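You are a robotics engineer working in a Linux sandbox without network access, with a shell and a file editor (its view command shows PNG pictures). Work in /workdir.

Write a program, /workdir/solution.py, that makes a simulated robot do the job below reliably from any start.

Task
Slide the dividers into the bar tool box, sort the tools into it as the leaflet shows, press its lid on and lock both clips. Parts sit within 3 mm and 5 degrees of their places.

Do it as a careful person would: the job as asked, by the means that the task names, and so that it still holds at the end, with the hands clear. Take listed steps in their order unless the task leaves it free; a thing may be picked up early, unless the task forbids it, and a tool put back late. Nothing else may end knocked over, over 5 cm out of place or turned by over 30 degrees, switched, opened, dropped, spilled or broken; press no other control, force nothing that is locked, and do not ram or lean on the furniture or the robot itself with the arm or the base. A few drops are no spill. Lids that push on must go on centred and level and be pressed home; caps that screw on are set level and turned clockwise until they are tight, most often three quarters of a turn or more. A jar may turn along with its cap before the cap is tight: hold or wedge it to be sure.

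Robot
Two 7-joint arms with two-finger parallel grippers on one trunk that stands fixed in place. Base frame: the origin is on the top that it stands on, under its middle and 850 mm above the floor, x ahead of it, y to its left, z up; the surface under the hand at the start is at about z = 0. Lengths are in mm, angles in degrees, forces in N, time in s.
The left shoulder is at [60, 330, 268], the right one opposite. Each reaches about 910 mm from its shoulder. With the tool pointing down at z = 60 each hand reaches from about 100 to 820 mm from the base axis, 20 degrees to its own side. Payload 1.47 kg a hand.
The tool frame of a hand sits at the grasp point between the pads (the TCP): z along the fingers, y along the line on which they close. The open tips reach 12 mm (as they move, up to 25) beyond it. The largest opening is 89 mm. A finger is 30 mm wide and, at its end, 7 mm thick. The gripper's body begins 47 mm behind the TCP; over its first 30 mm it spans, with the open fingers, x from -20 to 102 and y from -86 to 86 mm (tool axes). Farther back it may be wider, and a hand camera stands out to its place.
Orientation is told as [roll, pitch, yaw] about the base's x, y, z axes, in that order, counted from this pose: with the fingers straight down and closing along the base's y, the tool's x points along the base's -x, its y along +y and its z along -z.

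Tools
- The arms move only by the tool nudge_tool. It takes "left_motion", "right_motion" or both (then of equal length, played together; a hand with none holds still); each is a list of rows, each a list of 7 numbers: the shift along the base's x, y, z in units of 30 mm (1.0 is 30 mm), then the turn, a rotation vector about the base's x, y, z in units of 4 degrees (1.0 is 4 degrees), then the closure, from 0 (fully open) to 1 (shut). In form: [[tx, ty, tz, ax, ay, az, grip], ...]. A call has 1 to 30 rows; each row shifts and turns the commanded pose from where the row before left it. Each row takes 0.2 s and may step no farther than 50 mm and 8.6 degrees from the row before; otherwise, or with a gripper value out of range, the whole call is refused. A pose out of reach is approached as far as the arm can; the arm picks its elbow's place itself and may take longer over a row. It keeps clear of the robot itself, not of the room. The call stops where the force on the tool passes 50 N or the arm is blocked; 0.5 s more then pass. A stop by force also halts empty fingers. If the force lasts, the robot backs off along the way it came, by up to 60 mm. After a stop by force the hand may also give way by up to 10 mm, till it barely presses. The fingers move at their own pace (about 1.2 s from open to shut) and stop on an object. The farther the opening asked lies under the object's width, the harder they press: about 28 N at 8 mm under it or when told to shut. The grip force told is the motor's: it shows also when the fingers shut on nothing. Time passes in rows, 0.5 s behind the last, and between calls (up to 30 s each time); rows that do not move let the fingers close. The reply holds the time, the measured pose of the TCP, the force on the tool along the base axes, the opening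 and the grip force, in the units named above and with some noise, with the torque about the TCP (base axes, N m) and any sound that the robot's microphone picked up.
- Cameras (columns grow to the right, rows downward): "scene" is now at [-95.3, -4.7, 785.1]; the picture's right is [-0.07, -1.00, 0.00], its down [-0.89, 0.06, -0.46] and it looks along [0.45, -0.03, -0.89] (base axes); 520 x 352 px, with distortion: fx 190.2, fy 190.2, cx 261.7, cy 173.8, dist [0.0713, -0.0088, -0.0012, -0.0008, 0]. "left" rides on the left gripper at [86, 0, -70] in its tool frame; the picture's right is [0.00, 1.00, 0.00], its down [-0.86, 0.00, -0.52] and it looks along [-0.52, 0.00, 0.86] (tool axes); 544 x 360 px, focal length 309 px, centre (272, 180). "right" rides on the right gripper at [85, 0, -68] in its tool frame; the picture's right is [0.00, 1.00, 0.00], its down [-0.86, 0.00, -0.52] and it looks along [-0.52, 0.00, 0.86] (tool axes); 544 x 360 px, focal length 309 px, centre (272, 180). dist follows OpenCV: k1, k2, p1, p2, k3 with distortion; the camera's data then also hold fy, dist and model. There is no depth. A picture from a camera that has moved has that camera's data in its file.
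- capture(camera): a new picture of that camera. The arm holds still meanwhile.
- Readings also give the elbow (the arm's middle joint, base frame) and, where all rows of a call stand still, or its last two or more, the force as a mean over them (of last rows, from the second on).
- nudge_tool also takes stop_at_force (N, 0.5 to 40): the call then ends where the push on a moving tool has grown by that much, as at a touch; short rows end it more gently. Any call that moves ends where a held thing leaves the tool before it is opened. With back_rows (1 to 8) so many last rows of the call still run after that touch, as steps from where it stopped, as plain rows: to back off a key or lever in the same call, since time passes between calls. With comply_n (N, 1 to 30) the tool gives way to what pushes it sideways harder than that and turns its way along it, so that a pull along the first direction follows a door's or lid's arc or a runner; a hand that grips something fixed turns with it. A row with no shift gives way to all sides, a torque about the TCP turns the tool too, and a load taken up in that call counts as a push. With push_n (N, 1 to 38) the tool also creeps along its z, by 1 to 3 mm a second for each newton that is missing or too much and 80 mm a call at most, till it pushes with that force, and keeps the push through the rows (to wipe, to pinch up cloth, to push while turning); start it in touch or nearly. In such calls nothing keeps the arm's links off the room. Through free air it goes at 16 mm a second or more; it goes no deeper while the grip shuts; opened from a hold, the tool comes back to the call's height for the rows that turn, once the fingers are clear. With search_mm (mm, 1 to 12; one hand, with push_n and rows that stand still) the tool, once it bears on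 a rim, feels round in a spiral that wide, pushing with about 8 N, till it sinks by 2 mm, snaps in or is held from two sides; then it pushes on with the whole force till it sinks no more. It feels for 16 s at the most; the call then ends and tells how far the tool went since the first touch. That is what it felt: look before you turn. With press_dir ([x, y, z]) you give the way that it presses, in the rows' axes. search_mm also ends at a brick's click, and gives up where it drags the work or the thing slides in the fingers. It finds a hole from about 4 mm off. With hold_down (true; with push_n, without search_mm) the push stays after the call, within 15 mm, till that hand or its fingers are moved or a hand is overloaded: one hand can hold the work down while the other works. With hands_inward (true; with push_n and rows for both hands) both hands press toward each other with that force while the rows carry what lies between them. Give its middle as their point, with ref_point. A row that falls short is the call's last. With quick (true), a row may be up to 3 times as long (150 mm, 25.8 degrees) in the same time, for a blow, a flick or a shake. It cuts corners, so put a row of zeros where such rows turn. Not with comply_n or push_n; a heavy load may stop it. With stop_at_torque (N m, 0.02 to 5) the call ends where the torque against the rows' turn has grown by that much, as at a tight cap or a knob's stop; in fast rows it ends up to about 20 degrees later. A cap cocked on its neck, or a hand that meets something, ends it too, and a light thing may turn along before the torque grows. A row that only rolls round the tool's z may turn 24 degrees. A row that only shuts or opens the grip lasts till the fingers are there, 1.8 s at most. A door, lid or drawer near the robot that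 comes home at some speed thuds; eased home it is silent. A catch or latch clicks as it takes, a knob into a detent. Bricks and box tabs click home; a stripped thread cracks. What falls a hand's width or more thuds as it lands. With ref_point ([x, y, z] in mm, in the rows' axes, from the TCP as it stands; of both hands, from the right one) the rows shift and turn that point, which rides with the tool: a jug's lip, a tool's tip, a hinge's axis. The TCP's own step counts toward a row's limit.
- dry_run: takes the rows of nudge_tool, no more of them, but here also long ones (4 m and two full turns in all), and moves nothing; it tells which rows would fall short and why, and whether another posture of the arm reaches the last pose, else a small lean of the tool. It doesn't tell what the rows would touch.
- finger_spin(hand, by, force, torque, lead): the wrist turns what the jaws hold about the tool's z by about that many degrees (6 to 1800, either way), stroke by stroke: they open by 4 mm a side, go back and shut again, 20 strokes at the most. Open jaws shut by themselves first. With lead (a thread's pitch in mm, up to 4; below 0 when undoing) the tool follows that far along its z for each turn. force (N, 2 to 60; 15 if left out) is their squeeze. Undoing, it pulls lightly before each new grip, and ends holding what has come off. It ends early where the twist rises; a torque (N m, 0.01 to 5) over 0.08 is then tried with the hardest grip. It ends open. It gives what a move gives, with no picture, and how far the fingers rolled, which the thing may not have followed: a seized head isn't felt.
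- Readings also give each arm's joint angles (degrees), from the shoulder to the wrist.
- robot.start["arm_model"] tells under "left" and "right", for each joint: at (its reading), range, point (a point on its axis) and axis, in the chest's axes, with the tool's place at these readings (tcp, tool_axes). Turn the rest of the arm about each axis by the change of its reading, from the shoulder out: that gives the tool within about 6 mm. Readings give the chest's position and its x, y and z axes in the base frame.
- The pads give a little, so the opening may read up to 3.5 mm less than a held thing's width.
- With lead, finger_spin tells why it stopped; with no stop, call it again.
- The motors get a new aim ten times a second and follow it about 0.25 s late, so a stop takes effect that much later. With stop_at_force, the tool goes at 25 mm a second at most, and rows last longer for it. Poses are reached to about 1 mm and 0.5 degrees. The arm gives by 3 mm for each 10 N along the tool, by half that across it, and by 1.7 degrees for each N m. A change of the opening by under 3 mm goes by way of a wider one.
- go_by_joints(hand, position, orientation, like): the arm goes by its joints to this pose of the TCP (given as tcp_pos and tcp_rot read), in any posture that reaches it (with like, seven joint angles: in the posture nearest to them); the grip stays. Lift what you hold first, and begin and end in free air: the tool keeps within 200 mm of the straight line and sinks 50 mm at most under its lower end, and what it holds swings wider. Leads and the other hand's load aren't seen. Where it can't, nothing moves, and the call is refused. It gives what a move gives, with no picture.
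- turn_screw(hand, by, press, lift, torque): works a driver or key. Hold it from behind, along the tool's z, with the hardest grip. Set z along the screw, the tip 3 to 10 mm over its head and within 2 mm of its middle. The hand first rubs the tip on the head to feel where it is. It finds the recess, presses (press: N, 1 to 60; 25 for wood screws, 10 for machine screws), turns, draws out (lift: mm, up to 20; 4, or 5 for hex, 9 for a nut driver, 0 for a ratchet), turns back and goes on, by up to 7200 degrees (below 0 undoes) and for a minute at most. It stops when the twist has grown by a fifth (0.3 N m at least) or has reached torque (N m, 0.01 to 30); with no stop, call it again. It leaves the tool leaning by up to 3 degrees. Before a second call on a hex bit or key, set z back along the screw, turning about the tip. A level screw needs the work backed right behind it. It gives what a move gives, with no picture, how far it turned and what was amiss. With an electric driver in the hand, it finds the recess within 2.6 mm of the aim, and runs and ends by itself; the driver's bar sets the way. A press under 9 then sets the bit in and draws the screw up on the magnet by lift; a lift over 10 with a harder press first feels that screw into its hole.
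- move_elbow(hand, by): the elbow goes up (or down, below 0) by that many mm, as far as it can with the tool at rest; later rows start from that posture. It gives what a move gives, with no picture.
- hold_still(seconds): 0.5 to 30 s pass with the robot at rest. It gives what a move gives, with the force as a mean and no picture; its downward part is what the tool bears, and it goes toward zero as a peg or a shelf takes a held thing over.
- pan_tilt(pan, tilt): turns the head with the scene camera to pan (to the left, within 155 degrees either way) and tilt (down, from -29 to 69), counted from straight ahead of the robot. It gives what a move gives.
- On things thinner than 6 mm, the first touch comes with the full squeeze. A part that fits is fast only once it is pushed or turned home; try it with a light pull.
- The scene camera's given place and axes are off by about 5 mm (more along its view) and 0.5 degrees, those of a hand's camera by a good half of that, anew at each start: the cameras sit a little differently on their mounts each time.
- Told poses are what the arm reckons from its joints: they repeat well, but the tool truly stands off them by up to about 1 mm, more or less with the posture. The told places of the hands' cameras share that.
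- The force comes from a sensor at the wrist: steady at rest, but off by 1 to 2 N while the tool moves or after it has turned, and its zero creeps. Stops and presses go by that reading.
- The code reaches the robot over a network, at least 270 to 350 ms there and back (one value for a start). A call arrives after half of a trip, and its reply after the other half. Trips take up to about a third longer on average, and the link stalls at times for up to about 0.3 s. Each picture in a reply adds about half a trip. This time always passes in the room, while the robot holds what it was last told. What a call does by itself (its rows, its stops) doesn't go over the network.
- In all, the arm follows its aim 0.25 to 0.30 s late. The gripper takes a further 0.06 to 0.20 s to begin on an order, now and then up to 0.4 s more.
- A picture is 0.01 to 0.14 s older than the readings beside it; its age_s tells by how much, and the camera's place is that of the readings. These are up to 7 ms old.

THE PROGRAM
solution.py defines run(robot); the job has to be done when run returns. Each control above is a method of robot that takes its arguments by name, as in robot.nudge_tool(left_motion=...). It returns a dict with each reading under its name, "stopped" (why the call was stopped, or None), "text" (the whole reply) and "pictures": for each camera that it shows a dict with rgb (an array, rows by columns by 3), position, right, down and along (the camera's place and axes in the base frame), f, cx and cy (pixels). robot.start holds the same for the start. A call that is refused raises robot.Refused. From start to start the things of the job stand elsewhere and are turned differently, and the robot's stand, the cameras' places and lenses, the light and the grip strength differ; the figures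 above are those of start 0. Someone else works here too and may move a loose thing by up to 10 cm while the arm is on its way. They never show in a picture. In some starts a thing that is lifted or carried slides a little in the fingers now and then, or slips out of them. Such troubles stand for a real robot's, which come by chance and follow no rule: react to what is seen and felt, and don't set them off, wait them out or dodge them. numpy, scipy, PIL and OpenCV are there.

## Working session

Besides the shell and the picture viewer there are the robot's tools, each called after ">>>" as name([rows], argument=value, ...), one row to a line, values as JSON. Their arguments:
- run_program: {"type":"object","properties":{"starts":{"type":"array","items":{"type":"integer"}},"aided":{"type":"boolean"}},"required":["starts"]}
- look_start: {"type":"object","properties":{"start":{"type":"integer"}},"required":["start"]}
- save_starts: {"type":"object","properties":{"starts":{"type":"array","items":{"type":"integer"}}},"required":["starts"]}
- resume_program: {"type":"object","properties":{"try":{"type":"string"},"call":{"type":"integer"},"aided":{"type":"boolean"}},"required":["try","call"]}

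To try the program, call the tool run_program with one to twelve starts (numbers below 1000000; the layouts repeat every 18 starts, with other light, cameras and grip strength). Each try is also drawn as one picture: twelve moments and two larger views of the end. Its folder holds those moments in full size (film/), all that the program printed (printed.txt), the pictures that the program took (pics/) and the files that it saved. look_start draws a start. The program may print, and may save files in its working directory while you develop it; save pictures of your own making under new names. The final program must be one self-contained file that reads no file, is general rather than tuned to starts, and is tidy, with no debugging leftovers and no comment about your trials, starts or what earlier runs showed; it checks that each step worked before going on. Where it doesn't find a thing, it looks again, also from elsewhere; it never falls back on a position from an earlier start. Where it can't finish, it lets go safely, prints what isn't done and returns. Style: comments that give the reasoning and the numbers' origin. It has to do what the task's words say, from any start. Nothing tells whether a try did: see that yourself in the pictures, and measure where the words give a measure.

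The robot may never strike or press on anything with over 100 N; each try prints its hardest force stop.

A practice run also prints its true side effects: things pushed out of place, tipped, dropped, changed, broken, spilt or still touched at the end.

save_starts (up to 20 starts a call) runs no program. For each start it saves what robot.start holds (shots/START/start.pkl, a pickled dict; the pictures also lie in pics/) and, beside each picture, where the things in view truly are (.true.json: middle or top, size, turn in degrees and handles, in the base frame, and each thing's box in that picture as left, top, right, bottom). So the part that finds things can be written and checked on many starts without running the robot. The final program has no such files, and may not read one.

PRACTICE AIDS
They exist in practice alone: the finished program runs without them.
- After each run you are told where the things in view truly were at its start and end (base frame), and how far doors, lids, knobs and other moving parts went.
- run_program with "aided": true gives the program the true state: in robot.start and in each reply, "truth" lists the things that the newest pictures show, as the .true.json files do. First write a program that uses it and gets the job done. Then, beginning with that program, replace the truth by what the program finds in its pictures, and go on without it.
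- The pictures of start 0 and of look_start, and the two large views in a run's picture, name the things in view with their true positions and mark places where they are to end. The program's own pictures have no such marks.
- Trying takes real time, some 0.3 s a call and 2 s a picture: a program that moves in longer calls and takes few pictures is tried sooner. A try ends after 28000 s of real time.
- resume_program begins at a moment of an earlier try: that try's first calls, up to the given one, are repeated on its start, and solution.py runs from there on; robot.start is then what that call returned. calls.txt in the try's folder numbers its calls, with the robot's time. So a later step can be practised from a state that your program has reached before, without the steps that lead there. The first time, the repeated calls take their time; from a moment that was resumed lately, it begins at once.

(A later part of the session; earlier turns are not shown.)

```bash
cd /workdir/dev; cat p1_arm.py
```

```text
# ---------------------------------------------------------------------------------------------
# The room, as far as the arms have to keep clear of it
# ---------------------------------------------------------------------------------------------

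def block(x, y, top, half_x=0.0, half_y=0.0, radius=0.0, yaw=0.0, foot=-100.0):
    """An upright block with rounded corners; with a radius alone it is a cylinder."""
    return [x, y, np.cos(np.radians(yaw)), np.sin(np.radians(yaw)), half_x, half_y, radius,
            foot, top]


def blocks_in(frame, parts):
    """Blocks (x, y, top, half_x, half_y) that are given in the frame of an upright thing."""
    return [block(*apply(frame, part[:3]), *part[3:], yaw=heading(frame[:, 0])) for part in parts]


class Room:
    """Named groups of blocks above the table."""

    def __init__(self):
        # The robot's own camera mast: a round foot, a plate and a pole that leans backward.
        pole = [block(-0.13 * (z - 100), 0, z + 45, radius=26, foot=z - 45)
                for z in range(140, 800, 90)]
        self.groups = {'mast': [block(0, 0, 90, radius=48), block(-19, 0, 108, 91, 25, foot=85),
                                block(-95, 0, 860, radius=70, foot=720)] + pole}
        self.ground = [block(0, 0, 0, radius=3000)]     # the table and what is nearly as low

    def gaps(self, balls, ignore=(), extra=()):
        """Distance from each ball (x, y, z, radius) to the nearest block."""
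        rows = [b for name, group in self.groups.items() if name not in ignore for b in group]
        return self.gaps_to(balls, rows + list(extra))

    @staticmethod
    def gaps_to(balls, blocks):
        x, y, cos, sin, half_x, half_y, radius, foot, top = np.array(blocks).T
        dx, dy, z = balls[..., :1] - x, balls[..., 1:2] - y, balls[..., 2:3]
        along, across = abs(dx * cos + dy * sin) - half_x, abs(dy * cos - dx * sin) - half_y
        side = (np.hypot(np.maximum(along, 0), np.maximum(across, 0))
                + np.minimum(np.maximum(along, across), 0) - radius)
        over = np.maximum(z - top, foot - z)
        gap = (np.hypot(np.maximum(side, 0), np.maximum(over, 0))
               + np.minimum(np.maximum(side, over), 0))
        return gap.min(-1) - balls[..., 3]


# ---------------------------------------------------------------------------------------------
# The arms
# ---------------------------------------------------------------------------------------------

WIDEST = 89.0
# The links with all joints at zero, worked out from robot.start["arm_model"].
UPPER_ARM = np.array([52.5, 0.0, 293.05])
FOREARM = np.array([-77.5, 0.0, 342.55])
WRIST_TO_TCP = np.array([-76.0, 0.0, 246.9])
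TOOL_ON_FLANGE = np.diag([-1.0, -1.0, 1.0])
ELBOW, WRIST = 2, 7                             # rows of Arm.links()
PARKED = np.array([-50.0, -38, 0, 120, 0, 98, 0])       # folded to its own side, hand 410 high


def tip_reach(width):
    """How far the tips stand beyond the TCP: the fingers swing on links 54.7 long."""
    return np.sqrt(54.7 ** 2 - (width / 2 - 9) ** 2) - 29.3


def hand_balls(width):
    """The hand as balls in the tool's frame, measured in pictures from the other hand."""
    tip, half = tip_reach(width), width / 2
    side = [(x, half + 3.5, tip - up, 3.5) for x in (-12, 0, 12) for up in (3.5, 14, 25, 36)]
    side += [(x, half + 8, tip - up, 5.5) for x in (-4, 4) for up in (15, 24, 33)]
    side += [(x, half + out, tip - up, 7) for x in (-8, 8)
             for out, up in ((10, 45), (18, 54), (27, 62))]
    side += [(0, 46 + 0.72 * half, -43 - 0.45 * half, 9), (0, 38 + 0.86 * half, tip - 66, 8)]
    side += [(0, y, z, r) for z, r in ((-67, 21), (-90, 27), (-118, 34)) for y in (10, 53 - r)]
    middle = [(-39, 0, -88, 19), (-39, 0, -108, 19),            # the box on the hand's back
              (88, 0, -72, 21), (62, 0, -92, 10),               # the camera and its stalk
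              (0, 0, -160, 42), (0, 0, -200, 44)]
    return np.array(side + [(x, -y, z, r) for x, y, z, r in side] + middle, float)


def place_balls(frames, balls):
    """Balls given in a frame, in base axes; frames may be an array of poses."""
    middle = balls[:, :3] @ np.swapaxes(frames[..., :3, :3], -1, -2) + frames[..., None, :3, 3]
    return np.concatenate([middle, np.broadcast_to(balls[:, 3:], middle.shape[:-1] + (1,))], -1)


def ball_gap(some, others):
    apart = length(some[..., :, None, :3] - others[..., None, :, :3])
    return (apart - some[..., :, None, 3] - others[..., None, :, 3]).min((-1, -2))


class Arm:
    """One arm: its readings, its postures and its moves."""

    def __init__(self, robot, name, room):
        self.robot, self.name, self.room = robot, name, room
        model = robot.start['arm_model'][name]
        self.side = 1 if name == 'left' else -1
        self.shoulder = np.add(model['point'][0], robot.start['chest position'])
        self.limits = np.array(model['range']).T
        # The left arm counts its four rolling joints the other way round.
        self.signs = np.array([-self.side, 1] * 3 + [-self.side])
        self.other = None
        self.closure = 0.0
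        self.heard = ''             # sounds since this was last cleared
        self.load = None            # what the hand carries, as balls in the tool's frame
        self.read(robot.start)
        self.aim = self.pose        # the commanded pose, from which the next rows count
        self.camera = inverse(self.pose) @ View(robot.start['pictures'][name]).told
        self.mount = np.eye(4)      # from the camera's told pose to its true one

    def read(self, reply):
        roll, pitch, yaw = reply[self.name + '_tcp_rot']
        self.pose = tool_pose(reply[self.name + '_tcp_pos'], yaw, pitch, roll)
        self.joints = np.array(reply[self.name + '_joint angles'], float)
        self.width = reply[self.name + '_width']
        self.squeeze = reply[self.name + '_finger_force']

    def take(self, reply):
        self.read(reply)
        self.other.read(reply)
        self.heard += ' '.join(line for line in reply['text'].split('\n') if 'heard' in line)
        fell_short = 'out of reach' in reply['text']
        if reply['stopped'] or fell_short:
            self.aim = self.pose
        # Fingers that have lost their thing run on freely to the opening that was asked for.
        empty = self.squeeze < 2 or self.width < (1 - self.closure) * WIDEST + 1.2
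        if self.load is not None and empty:
            self.load = None
            raise Lost(f'it slipped out of the {self.name} hand')
        if fell_short:
            raise NoWay(f'the {self.name} arm fell short')
        return reply

    # Kinematics

    def links(self, joints):
        """The arm as balls from the upper arm to the wrist, and the tool's pose."""
        q = np.asarray(joints) * self.signs
        upper = rot(2, q[..., 0]) @ rot(1, q[..., 1]) @ rot(2, q[..., 2])
        fore = upper @ rot(1, q[..., 3])
        last = fore @ rot(2, q[..., 4]) @ rot(1, q[..., 5])
        elbow = self.shoulder + upper @ UPPER_ARM
        wrist = elbow + fore @ FOREARM
        middles = [self.shoulder + upper @ (UP * z) for z in (100, 200)] + [elbow]
        middles += [elbow + fore @ np.array([-77.5, 0, z]) for z in (60, 130, 200, 270)]
        middles += [wrist, wrist + last @ np.array([-70.0, 0, 10])]
        radii = np.array([70, 65, 85, 65, 55, 55, 60, 65, 52.0])[:, None]
        middles = np.stack(middles, -2)
        balls = np.concatenate([middles, np.broadcast_to(radii, middles.shape[:-1] + (1,))], -1)
        tool = np.tile(np.eye(4), q.shape[:-1] + (1, 1))
        tool[..., :3, :3] = last @ rot(2, q[..., 6]) @ TOOL_ON_FLANGE
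        tool[..., :3, 3] = wrist + last @ WRIST_TO_TCP
        return balls, tool

    def postures(self, goal):
        """All postures that reach a pose, solved in closed form for each angle of joint 7."""
        q7 = np.arange(-172.0, 173, 2)
        last = goal[:3, :3] @ TOOL_ON_FLANGE @ rot(2, -q7)
        span = goal[:3, 3] - last @ WRIST_TO_TCP - self.shoulder
        a, b = length(UPPER_ARM), length(FOREARM)
        found = []
        with np.errstate(invalid='ignore', divide='ignore'):
            q4 = np.degrees(np.arccos(((span ** 2).sum(1) - a * a - b * b) / (2 * a * b))
                            + np.arctan2(*UPPER_ARM[::2]) - np.arctan2(*FOREARM[::2]))
            in_fore = rot(1, -q4) @ UPPER_ARM + FOREARM
            in_last = np.einsum('nji,nj->ni', last, span)
            first = np.degrees(np.arcsin(-in_last[:, 1] / in_fore[:, 0]))
            for q5, sign in itertools.product((first, wrap(180 - first)), (1, -1)):
                q6 = np.degrees(np.arctan2(in_fore[:, 0] * np.cos(np.radians(q5)), in_fore[:, 2])
                                - np.arctan2(in_last[:, 0], in_last[:, 2]))
                upper = last @ rot(1, -q6) @ rot(2, -q5) @ rot(1, -q4)
                q1 = np.degrees(np.arctan2(sign * upper[:, 1, 2], sign * upper[:, 0, 2]))
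                q2 = sign * np.degrees(np.arccos(np.clip(upper[:, 2, 2], -1, 1)))
                q3 = np.degrees(np.arctan2(sign * upper[:, 2, 1], -sign * upper[:, 2, 0]))
                found.append(np.stack([q1, q2, q3, q4, q5, wrap(q6), q7], 1))
        found = np.vstack(found) * self.signs
        # Upper arm and forearm are never rolled over: getting there would swing the hand widely.
        plain = (abs(found[:, [0, 2, 4]]) < (125, 100, 125)).all(1)
        return found[plain & (self.margin(found) > 2)]

    def margin(self, joints):
        return np.minimum(joints - self.limits[0], self.limits[1] - joints).min(-1)

    def body(self, joints=None):
        balls, tool = self.links(self.joints if joints is None else joints)
        return np.vstack([balls, place_balls(tool, hand_balls(self.width))])

    def column(self):
        return [block(*self.shoulder[:2], top, radius=radius, foot=foot)
                for foot, top, radius in ((0, 12, 64), (0, 170, 50), (170, 330, 75))]

    def columns(self):
        return self.column() + self.other.column()

    def link_gap(self, balls):
        """Least distance of the links to the room, the table and the two arms' columns."""
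        outer = balls[..., ELBOW + 3:, :]
        return np.minimum.reduce([self.room.gaps(balls[..., :ELBOW + 3, :]).min(-1),
                                  self.room.gaps(outer, extra=self.columns()).min(-1),
                                  (balls[..., 2] - balls[..., 3]).min(-1)])

    def hand_gap(self, frames, width, ignore=(), load=None):
        """Least distance of the hand, and of its load, to the room."""
        balls = hand_balls(width) if load is None else np.vstack([hand_balls(width), load])
        balls = place_balls(frames, balls)
        # Heights are known much better than places, so a little room above the ground will do.
        return np.minimum(self.room.gaps(balls, ignore, self.columns()),
                          12 * Room.gaps_to(balls, self.room.ground)).min(-1)

    def plan(self, path, other_joints=PARKED):
        """(cost, posture at path[0]) from which the arm best follows a path of nearby poses."""
        other = self.other.body(other_joints)
        first = self.postures(path[0])
        hands = place_balls(np.array(path), hand_balls(WIDEST))
        # The robot lets a hand come no nearer than about 55 to the other arm's column.
        if not len(first) or Room.gaps_to(hands, self.other.column()).min() < 58:
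            return np.inf, None
        first = joints = first[np.argsort(self.strain(first))[:90:3]]
        worst = np.zeros(len(first))
        for index, goal in enumerate(path):
            if index:
                options = self.postures(goal)
                if not len(options):
                    return np.inf, None
                steps = length(joints[:, None] - options)
                joints = options[steps.argmin(1)]
                worst = np.where(steps.min(1) > 90, np.inf, worst)
            balls = self.links(joints)[0]
            apart = np.minimum(ball_gap(balls, other), ball_gap(hands[index], other))
            gap = np.minimum(self.link_gap(balls), apart - 10)
            cost = self.strain(joints) + np.maximum(50 - gap, 0) / 12
            worst = np.maximum(worst, np.where(gap < 8, np.inf, cost))
        return worst.min(), first[worst.argmin()]

    def strain(self, joints):
        """Small with the elbow on top, the joints far from their stops and the arm bent."""
        return ((joints[..., 2] / 60) ** 2 + (joints[..., 4] / 80) ** 2
                + (joints[..., 6] / 250) ** 2 + (np.maximum(25 - self.margin(joints), 0) / 10) ** 2
                + (np.maximum(60 - joints[..., 3], 0) / 15) ** 2
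                + (np.maximum(joints[..., 0] - 55, 0) / 25) ** 2
                + (np.minimum(joints[..., 5] - 15, 0) / 40) ** 2)

    def way_gap(self, start, end):
        """Room to spare while the joints run evenly from one posture to another."""
        count = int(abs(end - start).max() / 4) + 3
        balls, tools = self.links(np.linspace(start, end, count))
        hand = place_balls(tools, hand_balls(self.width)[::3])
        gap = np.minimum.reduce([
            self.link_gap(balls), self.hand_gap(tools, self.width, load=self.load),
            ball_gap(np.concatenate([balls, hand], 1), self.other.body()),
            ball_gap(hand, balls[:, :ELBOW + 1])])
        # Ends that are themselves near something must not rule the way out.
        share = np.linspace(0, 1, count)
        wanted = np.minimum(25, np.minimum(gap[0] - 4 + 40 * share, gap[-1] - 4 + 40 * share[::-1]))
        return (gap - wanted).min()

    def outward(self, point):
        """The yaw that puts the camera on the side away from the shoulder: joint 7 is then 0."""
        return heading(np.asarray(point)[:2] - self.shoulder[:2]) + 180

    def ways(self, joints):
        """Clear chains of postures that end in this one, the most direct first."""
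        if self.way_gap(self.joints, joints) >= 0:
            yield [joints]
        ends = [self.pose, self.links(joints)[1]]
        stops = []
        for rise, share in itertools.product((60, 150), (0.5, 0.0, 1.0)):
            like = self.joints + share * (joints - self.joints)
            stop = at_height(self.links(like)[1], max(e[2, 3] for e in ends) + rise)
            options = self.postures(stop)
            if len(options):
                stops.append(options[length(options - like).argmin()])
        for swing, q7 in itertools.product((35, 0, 60, -40), (self.joints[6], joints[6])):
            stops.append(np.array([swing, -35, 0, 122, 0, 93, q7]))     # folded, hand 360 high
        from_here = [s for s in stops if self.way_gap(self.joints, s) >= 0]
        to_there = [s for s in stops if self.way_gap(s, joints) >= 0]
        pairs = list(itertools.product(from_here, to_there))
        yield from ([a, joints] for a, b in pairs if a is b)
        yield from ([a, b, joints] for a, b in pairs if a is not b and self.way_gap(a, b) >= 0)

    # Moves

    def travel(self, goal, joints=None):
        """Go through free air by the joints."""
        if joints is None:
            cost, joints = self.plan([goal])
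            if not np.isfinite(cost):
                raise NoWay(f'the {self.name} arm does not reach {goal[:3, 3].round()}')
        for _ in range(3):
            began = self.joints
            for chain in itertools.islice(self.ways(joints), 6):
                try:
                    for stop in chain:
                        self.swing(stop, goal if stop is joints else self.links(stop)[1])
                    return
                except self.robot.Refused:
                    if abs(self.joints - began).max() > 1:
                        break
            else:
                break
        raise NoWay(f'the {self.name} arm finds no clear way to {goal[:3, 3].round()}')

    def swing(self, joints, goal):
        """One even run of the joints, halved while it bulges more than go_by_joints allows."""
        track = self.links(np.linspace(self.joints, joints, 11))[1]
        points = track[:, :3, 3]
        bulge = length(points - np.linspace(points[0], points[-1], 11)).max()
        if bulge > 150 or points[:, 2].min() < min(points[0, 2], points[-1, 2]) - 35:
            self.swing((self.joints + joints) / 2, track[5])
        angles = Rotation.from_matrix(goal[:3, :3] @ FINGERS_DOWN).as_euler('xyz', degrees=True)
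        reply = self.robot.go_by_joints(hand=self.name, position=goal[:3, 3].tolist(),
                                        orientation=angles.tolist(), like=joints.tolist())
        self.aim = goal
        if self.take(reply)['stopped']:
            raise Trouble(reply['stopped'])

    def rows(self, path, step):
        """Rows along a path of poses, each at most `step` mm and 8 degrees long."""
        rows = []
        for start, end in zip(path, path[1:]):
            shift, turn = difference(start, end)
            count = int(max(length(shift) / step, length(turn) / min(8, step))) + 1
            rows += [(shift / count / 30).tolist() + (turn / count / 4).tolist()
                     + [self.closure]] * count
        return rows

    def send(self, rows, **options):
        return self.take(self.robot.nudge_tool(**{self.name + '_motion': rows}, **options))

    def move(self, *path, step=30.0, **options):
        """Go along straight lines.  Returns False if a stop ended the move."""
        rows = self.rows((self.aim,) + path, step)
        self.aim = path[-1]
        for first in range(0, len(rows), 30):
            if self.send(rows[first:first + 30], **options)['stopped']:
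                return False
        return True

    def steer(self, goal, step=30.0, **options):
        """Like move, but makes up for the present offset between the aim and the true pose."""
        shift, turn = difference(self.pose, goal)
        aim = pose(self.aim[:3, 3] + shift, turn_of(turn) @ self.aim[:3, :3])
        return self.move(aim, step=step, **options)

    def feel(self, goal, force, step=5.0):
        """Go toward a pose until something resists; returns the distance that is left."""
        left = np.inf
        for _ in range(4):
            if self.steer(goal, step, stop_at_force=force):
                return 0.0
            # A thing that slides in the fingers jolts the wrist too, but not twice at one spot.
            before, left = left, length(difference(self.pose, goal)[0])
            if left < 5 or before - left < 1.5:
                break
        return left

    def grip(self, width):
        self.closure = float(np.clip(1 - width / WIDEST, 0, 1))
        self.send([[0.0] * 6 + [self.closure]])

    def let_go(self, width):
        self.load = None
        self.grip(width)

    def park(self):
        if abs(self.joints - PARKED).max() > 10:
            self.travel(self.links(PARKED)[1], PARKED)

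    # Looking

    def view(self):
        picture = self.robot.capture(camera=self.name)['pictures'][self.name]
        hidden = hand_balls(self.width)[:-6]
        if self.load is not None:
            hidden = np.vstack([hidden, self.load])
        return View(picture, self.mount, place_balls(self.pose, hidden))

    def look(self, target, distance, spins=range(0, 360, 30), tilts=(0, 15, 30, 45)):
        """A picture of a point, from as straight above it as the room allows."""
        if self.load is None and self.width < WIDEST - 4:
            self.grip(WIDEST)
        self.other.park()
        for tilt in tilts:
            goals = np.array([pose(target, rot(2, toward) @ rot(1, tilt) @ rot(2, spin - toward))
                              @ pose(UP * distance, roll=180) @ inverse(self.camera)
                              for toward in (range(0, 360, 60) if tilt else [0]) for spin in spins])
            options = []
            for goal in goals[self.hand_gap(goals, self.width, load=self.load) > 25]:
                cost, joints = self.plan([goal])
                if cost < 9:
                    options.append((cost + abs(joints - self.joints).max() / 100, goal, joints))
            for _, goal, joints in sorted(options, key=lambda option: option[0])[:3]:
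                try:
                    self.travel(goal, joints)
                    return self.view()
                except NoWay:
                    continue
        raise NoWay(f'the {self.name} camera cannot be brought over {np.round(target)}')
```

```bash
cd /workdir/dev; cat p3_things.py
```

```text
# ---------------------------------------------------------------------------------------------
# The things.  Their sizes were measured in pictures and by touch.
# ---------------------------------------------------------------------------------------------

FLOOR, DIVIDER_TOP, RIM = 4.0, 59.5, 86.0       # heights in the box
TRAY_FLOOR = 6.0
HALF_TURN = pose(yaw=180)

# The tool's pose in a thing's frame, the width that is gripped, and the opening on the way in.
Grasp = collections.namedtuple('Grasp', 'cost frame width opening')


def pinch(at, width, yaw=0.0, pitch=0.0, inset=0.0):
    """The tool's pose with the finger tips `inset` beyond a point."""
    return tool_pose(at, yaw, pitch) @ pose([0, 0, inset - tip_reach(width)])


class Hold:
    """Moves a held thing by its own poses, which are given in some frame."""

    def __init__(self, arm, in_hand, frame):
        self.arm, self.in_hand, self.frame = arm, in_hand, frame

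    def tool(self, where):
        return self.frame @ where @ inverse(self.in_hand)

    def go(self, where, step=30.0):
        self.arm.steer(self.tool(where), step)

    def feel(self, where, force, step=5.0):
        return self.arm.feel(self.tool(where), force, step)

    def set_down(self, where, force=3.0):
        """Lower the thing till it stands.  It may hang some 15 mm lower than it was gripped."""
        self.go(raised(where, 80))
        return self.feel(raised(where, -3), force) < 20


class Thing:
    """How a thing looks, how it is gripped and how it goes into its place in the box."""

    half = None                 # half of its size along its own axes
    pieces = None
    sure = 0.6                  # the least agreement of its outlines with a close view
    round = False               # the same all round its z axis
    squeeze_to = 0.0            # the opening that is asked for to hold it
    slack = 6.0                 # how far the fingers can open in its compartment
    carry_height = 120.0        # of its lowest point; the standing whisk reaches to 111

    def __init__(self, name, place=None):
        self.name, self.place = name, place
        self.pose = None
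        self.packed = False

    def spins(self):
        """The turns about its z axis that leave it as it was."""
        return [pose(yaw=yaw) for yaw in range(0, 360, 18 if self.round else 180)]

    def rests(self):
        """The ways in which it can lie on the table, the handiest first."""
        return [pose()]

    def rough_grasps(self):
        """Grasps that serve to set it down elsewhere, or to stand it up."""
        return self.grasps()

    def heights(self, frame):
        """Its lowest and its highest point."""
        reach = abs(frame[2, :3]) * self.half
        reach = length(reach[:2]) + reach[2] if self.round else reach.sum()
        return frame[2, 3] - reach, frame[2, 3] + reach

    def covers(self, point):
        return self.pose is not None and all(abs(apply(inverse(self.pose), point)) < self.half + 4)

    def balls(self):
        radius = np.clip(self.half.min(), 6, 27)
        rows = [np.linspace(-h, h, int(np.ceil(h / 20)) + 1) for h in (self.half - radius).clip(0)]
        return np.array([(*middle, radius) for middle in itertools.product(*rows)])

    def blocks(self):
        top = self.heights(self.pose)[1]
        if self.round and abs(self.pose[2, 2]) > 0.99:
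            return [block(*self.pose[:2, 3], top, radius=self.half[0])]
        plan = np.float32(apply(self.pose, slab(*self.half))[:, :2])
        middle, (long, wide), yaw = cv2.minAreaRect(plan)
        return [block(*middle, top, long / 2, wide / 2, yaw=yaw)]

    def close_view(self, arm):
        top = at_height(self.pose, self.heights(self.pose)[1])
        return arm.look(top[:3, 3], 170 + 0.6 * self.half[0])

    def misplacement(self, box):
        """The shift, in the box's axes, and the angle by which it is off its place."""
        now = inverse(box) @ self.pose
        angle = angle_between(now[:3, 2], self.place[:3, 2])
        if not self.round:
            angle = max(angle, abs(wrap(angle_between(now[:3, 0], self.place[:3, 0]), 180)))
        return now[:3, 3] - self.place[:3, 3], angle

    def releases(self, grasp):
        """The poses in the box in which it may be let go."""
        return [self.place, self.place @ HALF_TURN]

    def put(self, hold, where):
        """Bring it down from above the box; tells whether it felt right."""
        return hold.set_down(where)

    def nudge(self, job, shift):
        """Correct a small misplacement without lifting it; False if that cannot be done."""
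        return False


class Box(Thing):
    half = np.array([127, 97, 43.0])
    sure = 0.4
    clips = [Piece(slab((end * 142, end * 153.5), 43.5, (53,)), BLUE, 1,
                   lambda points: abs(points[:, 0]) > 147) for end in (1, -1)]
    pieces = clips + [Piece(slab(119.3, 90.3, (RIM,), 5), DARK),
                      Piece(slab(123, 94, (RIM,), 6), LIGHT),
                      Piece(slab(120.6, 90.8, (FLOOR,), 3), ANY, 0.5)]
    # The label and the dividers' guides tell its front from its back.
    marks = [Piece(slab(30, (-92,), (41, 57)), ANY, 2)] + [
        Piece(apply(pose([x, y, 0], yaw=yaw), slab((-4, 0), 3.5, (FLOOR, 48)))) for x, y, yaw in
        ((120, 41.5, 0), (-120, 41.5, 180), (-120, -25, 180), (-40.5, -90, -90), (40.5, -90, -90))]

    def heights(self, frame):
        return frame[2, 3], frame[2, 3] + RIM

    def blocks(self):
        """The walls, the open clips and their hinges."""
        return blocks_in(self.pose, [part for s in (1, -1) for part in (
            (s * 123.5, 0, RIM, 3.5, 97), (0, s * 93.5, RIM, 127, 3.5),
            (s * 140, 0, 60, 14, 45), (s * 130, 0, 74, 5, 52))])

    def close_view(self, arm):
        """From 270 above, the whole box fits into a picture that lies along it."""
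        middle, yaw = apply(self.pose, [0, 0, 50]), heading(self.pose[:, 0])
        try:
            return arm.look(middle, 270, spins=(yaw, yaw + 180), tilts=(0, 15))
        except NoWay:
            return arm.look(middle, 330)


class Divider(Thing):
    def __init__(self, name, size, place):
        super().__init__(name, place)
        self.half = np.array([size / 2, 1.5, 27.5])
        self.pieces = [Piece(slab(*self.half), BLUE)]

    def grasps(self):
        # A cross divider has ribs in its middle; held beside them it tilts when it slides.
        spots = [(0, 3)] if self.half[0] != 64 else [(0, 13), (23, 3), (-23, 3), (40, 3), (-40, 3)]
        return [Grasp(abs(pitch) / 15 + shallow / 7 + abs(x) / 12,
                      pinch([x, 0, 10.5 - width + shallow], width, 0, pitch), width, width + 14)
                for x, width in spots for shallow in (0, 7) for pitch in (0, 20, -20)
                if not (x and pitch)]

    def put(self, hold, where):
        """One end is laid against the box's wall and slid down it into the guide."""
        lead = -1 if where[:2, 0].sum() > 0 else 1
        corner = np.array([lead * self.half[0], 0, -27.5])
        # The long one has only 2 mm of play between two walls, so it enters one end first.
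        tilt = 4 * lead * (self.half[0] > 100)

        def at(beyond, height, pitch=0.0):
            moved = pose(corner + [lead * beyond, 0, height - FLOOR], pitch=pitch)
            return where @ moved @ pose(-corner)

        hold.go(at(-3.5, RIM + 18, tilt))
        height = RIM - 9 + hold.feel(at(-3.5, RIM - 10, tilt), 3)
        hold.go(at(1.8, height, tilt), step=2)
        if tilt:
            hold.feel(at(1.6, height), 4, step=2)
        return hold.feel(at(1.0, FLOOR - 4), 6) < 20

    def nudge(self, job, shift):
        """One that is in its guides but stands proud is pressed home."""
        if length(shift[:2]) > 4:
            return False
        top = self.place @ pinch([0, 0, 27.5], 0, 90)
        arm, tool = job.reach_in([top, top @ HALF_TURN], 0, shift[2] + 10)
        arm.feel(raised(tool, -3), 12, step=3)
        return True


class Charger(Thing):
    half = np.array([20, 12, 29.0])
    sure = 0.6
    pieces = [Piece(slab(19.5, 11.5, (12,), 2), LIGHT, 0.5),
              Piece(slab(20, 12, (-29, 13), 2), ANY, 1.5)]

    def grasps(self):
        return [Grasp(abs(pitch) / 15, pinch([0, 0, 3], 24, 0, pitch, 7), 24, 44)
                for pitch in (0, 15, -15, 30, -30)]

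    def rests(self):
        return [pose(), pose(roll=90), pose(pitch=90)]

    def rough_grasps(self):
        return [Grasp(abs(pitch) / 30, pinch([0, 0, -3], width, yaw, pitch, -2), width, width + 16)
                for pitch in (0, 20, -20, 45, -45) for width, yaw in ((24, 0), (40, 90))]

    def releases(self, grasp):
        """A leaning hand has to lean away from the end wall."""
        return [where for where in super().releases(grasp) if (where @ grasp.frame)[0, 2] < 0.01]


class Roll(Thing):
    half = np.array([29, 29, 20.0])
    sure, round, slack = 0.72, True, 5.0
    pieces = [Piece(ring(29, 20)), Piece(ring(20.2, 20), DARK, 2), Piece(ring(29, -20, 20))]

    def grasps(self):
        """Its compartment has no room for two fingers beside it, so its wall is pinched."""
        return [Grasp(0, pinch([20.7, 0, 4], 17, yaw), 16.7, 28) for yaw in (90, -90)]

    def rests(self):
        return [pose(), pose(pitch=90)]

    def rough_grasps(self):
        return [Grasp(abs(pitch) / 60, pinch([0, 0, 3], 58, 0, pitch, 5), 57.5, 78)
                for pitch in (0, 20, -20, 45, -45, 60, -60)]

    def releases(self, grasp):
        return [shifted(self.place, [-7, 0, 0])]        # leaves room for the outer finger

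    def nudge(self, job, shift):
        """Fingers that are 10 apart just fill its hole and take it along."""
        if length(shift) > 14:
            return False
        hole = [shifted(self.place @ pinch([0, 0, 12], 5, yaw), shift) for yaw in (90, -90)]
        arm, tool = job.reach_in(hole, 0, 33)
        if arm.feel(tool, 3) < 2:
            arm.grip(10)
            arm.steer(shifted(tool, -job.box.pose[:3, :2] @ shift[:2] * 1.07), step=2)
            arm.grip(3)
        return True


class Cup(Thing):
    half = np.array([26.3, 26.3, 24.0])
    sure, round, slack = 0.7, True, 10.0
    squeeze_to = 45.0           # thin plastic: this presses with about 15 N
    pieces = [Piece(ring(26.8, 24), LIGHT, 0.5), Piece(ring(24.8, 24), DARK, 0.5),
              Piece(ring(26.3, 24)),
              Piece(np.vstack([ring(25, 22), ring(17, -24)]), ANY, 1, lambda p: p[:, 2] < 18)]

    def grasps(self):
        return [Grasp(abs(pitch) / 15, pinch([0, 0, 20], 52, 0, pitch, 8), 51.5, 72)
                for pitch in (0, 15, -15, 30, -30)]

    def rests(self):
        return [pose(), pose(pitch=79), pose(pitch=180)]

    def rough_grasps(self):
        return [Grasp(0, pinch([0, 0, 22], 52, 0, pitch, 5), 51.5, 72)
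                for pitch in (0, 40, -40, 60, -60)]


class Whisk(Thing):
    half = np.array([27, 27, 52.5])
    sure, round, slack = 0.48, True, 4.0
    pieces = [Piece(ring(27, 52)), Piece(ring(27, -52, 52)),
              Piece(np.vstack([ring(23.5, 46), ring(11, -5)]), DARK)]

    def grasps(self):
        """Aslant, so that the hand clears the table both while it stands and when it lies."""
        return [Grasp(abs(60 - abs(pitch)) / 20, pinch([0, 0, 36], 54, 0, pitch, 5), 53.2, 76)
                for pitch in (60, -60, 75, -75, 45, -45, 85, -85)]

    def rests(self):
        return [pose(), pose(pitch=90)]

    def rough_grasps(self):
        return [Grasp(0, pinch([0, 0, 36], 54, 0, pitch, 5), 53.2, 72)
                for pitch in (0, 20, -20, 45, -45, 60, -60)]

    def releases(self, grasp):
        """Its foot is on the floor, the held end 12 degrees up: only the tips fit beside it."""
        return [pose([78, -77.5, FLOOR], roll=12) @ pose([0, 52.5, 27], roll=-90)
                @ pose(yaw=90 * np.sign(grasp.frame[0, 2]))]

    def put(self, hold, where):
        hold.go(shifted(where, [0, 3, 92]))
        hold.feel(shifted(where, [0, 3, 25]), 3)
        return hold.feel(raised(where, -3), 3) < 20

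    def nudge(self, job, shift):
        """Pressed on by two tips 44 apart, it rolls in between them and can be drawn along."""
        if length(shift) > 20 or abs(shift[2]) > 5:
            return False
        astride = [pinch(self.place[:3, 3] + [0, shift[1], 13], 44, yaw) for yaw in (90, -90)]
        arm, tool = job.reach_in(astride, 44, 20)
        arm.feel(tool, 5, step=2)
        if abs(shift[1]) > 1.5:
            pressing = raised(arm.aim, -1.5)
            arm.move(pressing, shifted(pressing, -job.box.pose[:3, 1] * shift[1]), step=1.5)
        arm.move(raised(arm.aim, 6), step=2)
        return True


def bundle(half_length):
    """Seven straws: six of them lie round the middle one."""
    ends = [6.7 * np.exp(1j * turn) + 3.3 * np.exp(1j * (turn + aside))
            for turn in np.arange(6) * np.pi / 3 for aside in (-0.4, 0.4)]
    return np.array([(x, p.real, p.imag) for x in (-half_length, half_length) for p in ends])


class Straws(Thing):
    """The hand does not fit into their lane, so one end is set down and the other let sink."""

    half = np.array([100, 10, 9.0])
    slack, carry_height = 4.0, 150.0
    incline = skid = off_wall = None

    def grasps(self):
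        return [Grasp(pitch / 20 + abs(roll) / 4,
                      pose([84 - pitch / 3, 0, pitch / 4 + abs(roll) / 5], roll=roll)
                      @ pinch([0, 0, -6], 20, 0, pitch) @ spin, 19.2, 27)
                for roll in (0, 15, -15) for pitch in (0, 20) for spin in self.spins()
                if not (roll and pitch)]

    def blocks(self):
        return blocks_in(self.pose, [(0, 0, 3, 100, 10), (0, 0, 9, 100, 6.5)])

    def releases(self, grasp):
        roll = np.degrees(np.arctan(grasp.frame[2, 1] / grasp.frame[1, 1]))
        return [shifted(self.place, [0, 0.7, 0]) @ spin
                @ pose([self.skid - 100, 0, -9], pitch=-self.incline)
                @ pose([100, 0, 9], roll=-roll) for spin in self.spins()]

    def put(self, hold, where):
        hold.go(shifted(where, [0, -self.off_wall, 100]))
        left = hold.feel(shifted(where, [0, -self.off_wall, 5]), 2)
        if left > 25:
            return False
        hold.go(raised(where, 5 + 1.2 * left), step=2)
        hold.feel(raised(where, -4), 1.5, step=2)
        return True


class WhiteStraws(Straws):
    sure = 0.45
    pieces = [Piece(bundle(100), LIGHT), Piece(bundle(13.2), GREEN)]
    incline, skid, off_wall = 28.5, 5.0, 4.0    # the outer finger has to stay above the rim


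class BlackStraws(Straws):
    sure = 0.3
    pieces = [Piece(bundle(100), DARK, 2),
              Piece(bundle(14), LIGHT, 1, lambda points: abs(points[:, 0]) > 13.9)]
    incline, skid, off_wall = 19.5, 1.0, 0.0    # the inner finger has to stay above the divider


class Lid(Thing):
    half = np.array([127, 97, 18.0])
    sure, slack = 0.65, 16.0
    pieces = [Piece(slab(48, 7, (10, 18), 1), BLUE),            # the handle
              Piece(slab(119, 89, (-8,), 4), YELLOW),           # inside its blue seal
              Piece(slab(127, 97, (-18, -5), 2))]

    def grasps(self):
        return [Grasp(abs(pitch) / 10, pinch([0, 0, 2 + abs(pitch) / 6], 14, 0, pitch), 14, 40)
                for pitch in (0, 20, -20)]

    def blocks(self):
        return blocks_in(self.pose, [(0, 0, -5, 127, 97), (0, 0, 18, 48, 7)])

    def put(self, hold, where):
        hold.go(raised(where, 25))
        hold.arm.heard = ''
        left = hold.feel(raised(where, -8), 15, step=3)
        return 'snap' in hold.arm.heard or left < 9.5


def packing_list():
    """The leaflet's steps in their order, with each thing's place in the box."""
    return [
        Divider('long divider', 238, pose([0, 41.5, 31.5])),
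        Divider('left cross divider', 128, pose([-40.5, -25, 31.5], yaw=90)),
        Divider('right cross divider', 128, pose([40.5, -25, 31.5], yaw=90)),
        Divider('short divider', 77, pose([-81, -25, 31.5])),
        Charger('charger', pose([-81, 8.25, 33])),
        Roll('sticker roll', pose([-81, -58.25, 24])),
        *(Cup(f'cup {n + 1}', pose([0, -25, 28 + 14 * n])) for n in range(3)),
        Whisk('whisk', pose([81, -25, 31], roll=-90)),
        WhiteStraws('white straws', pose([0, 79.3, 13])),
        BlackStraws('black straws', pose([0, 58.7, 13])),
        Lid('lid', pose([0, 0, 97]))]
```

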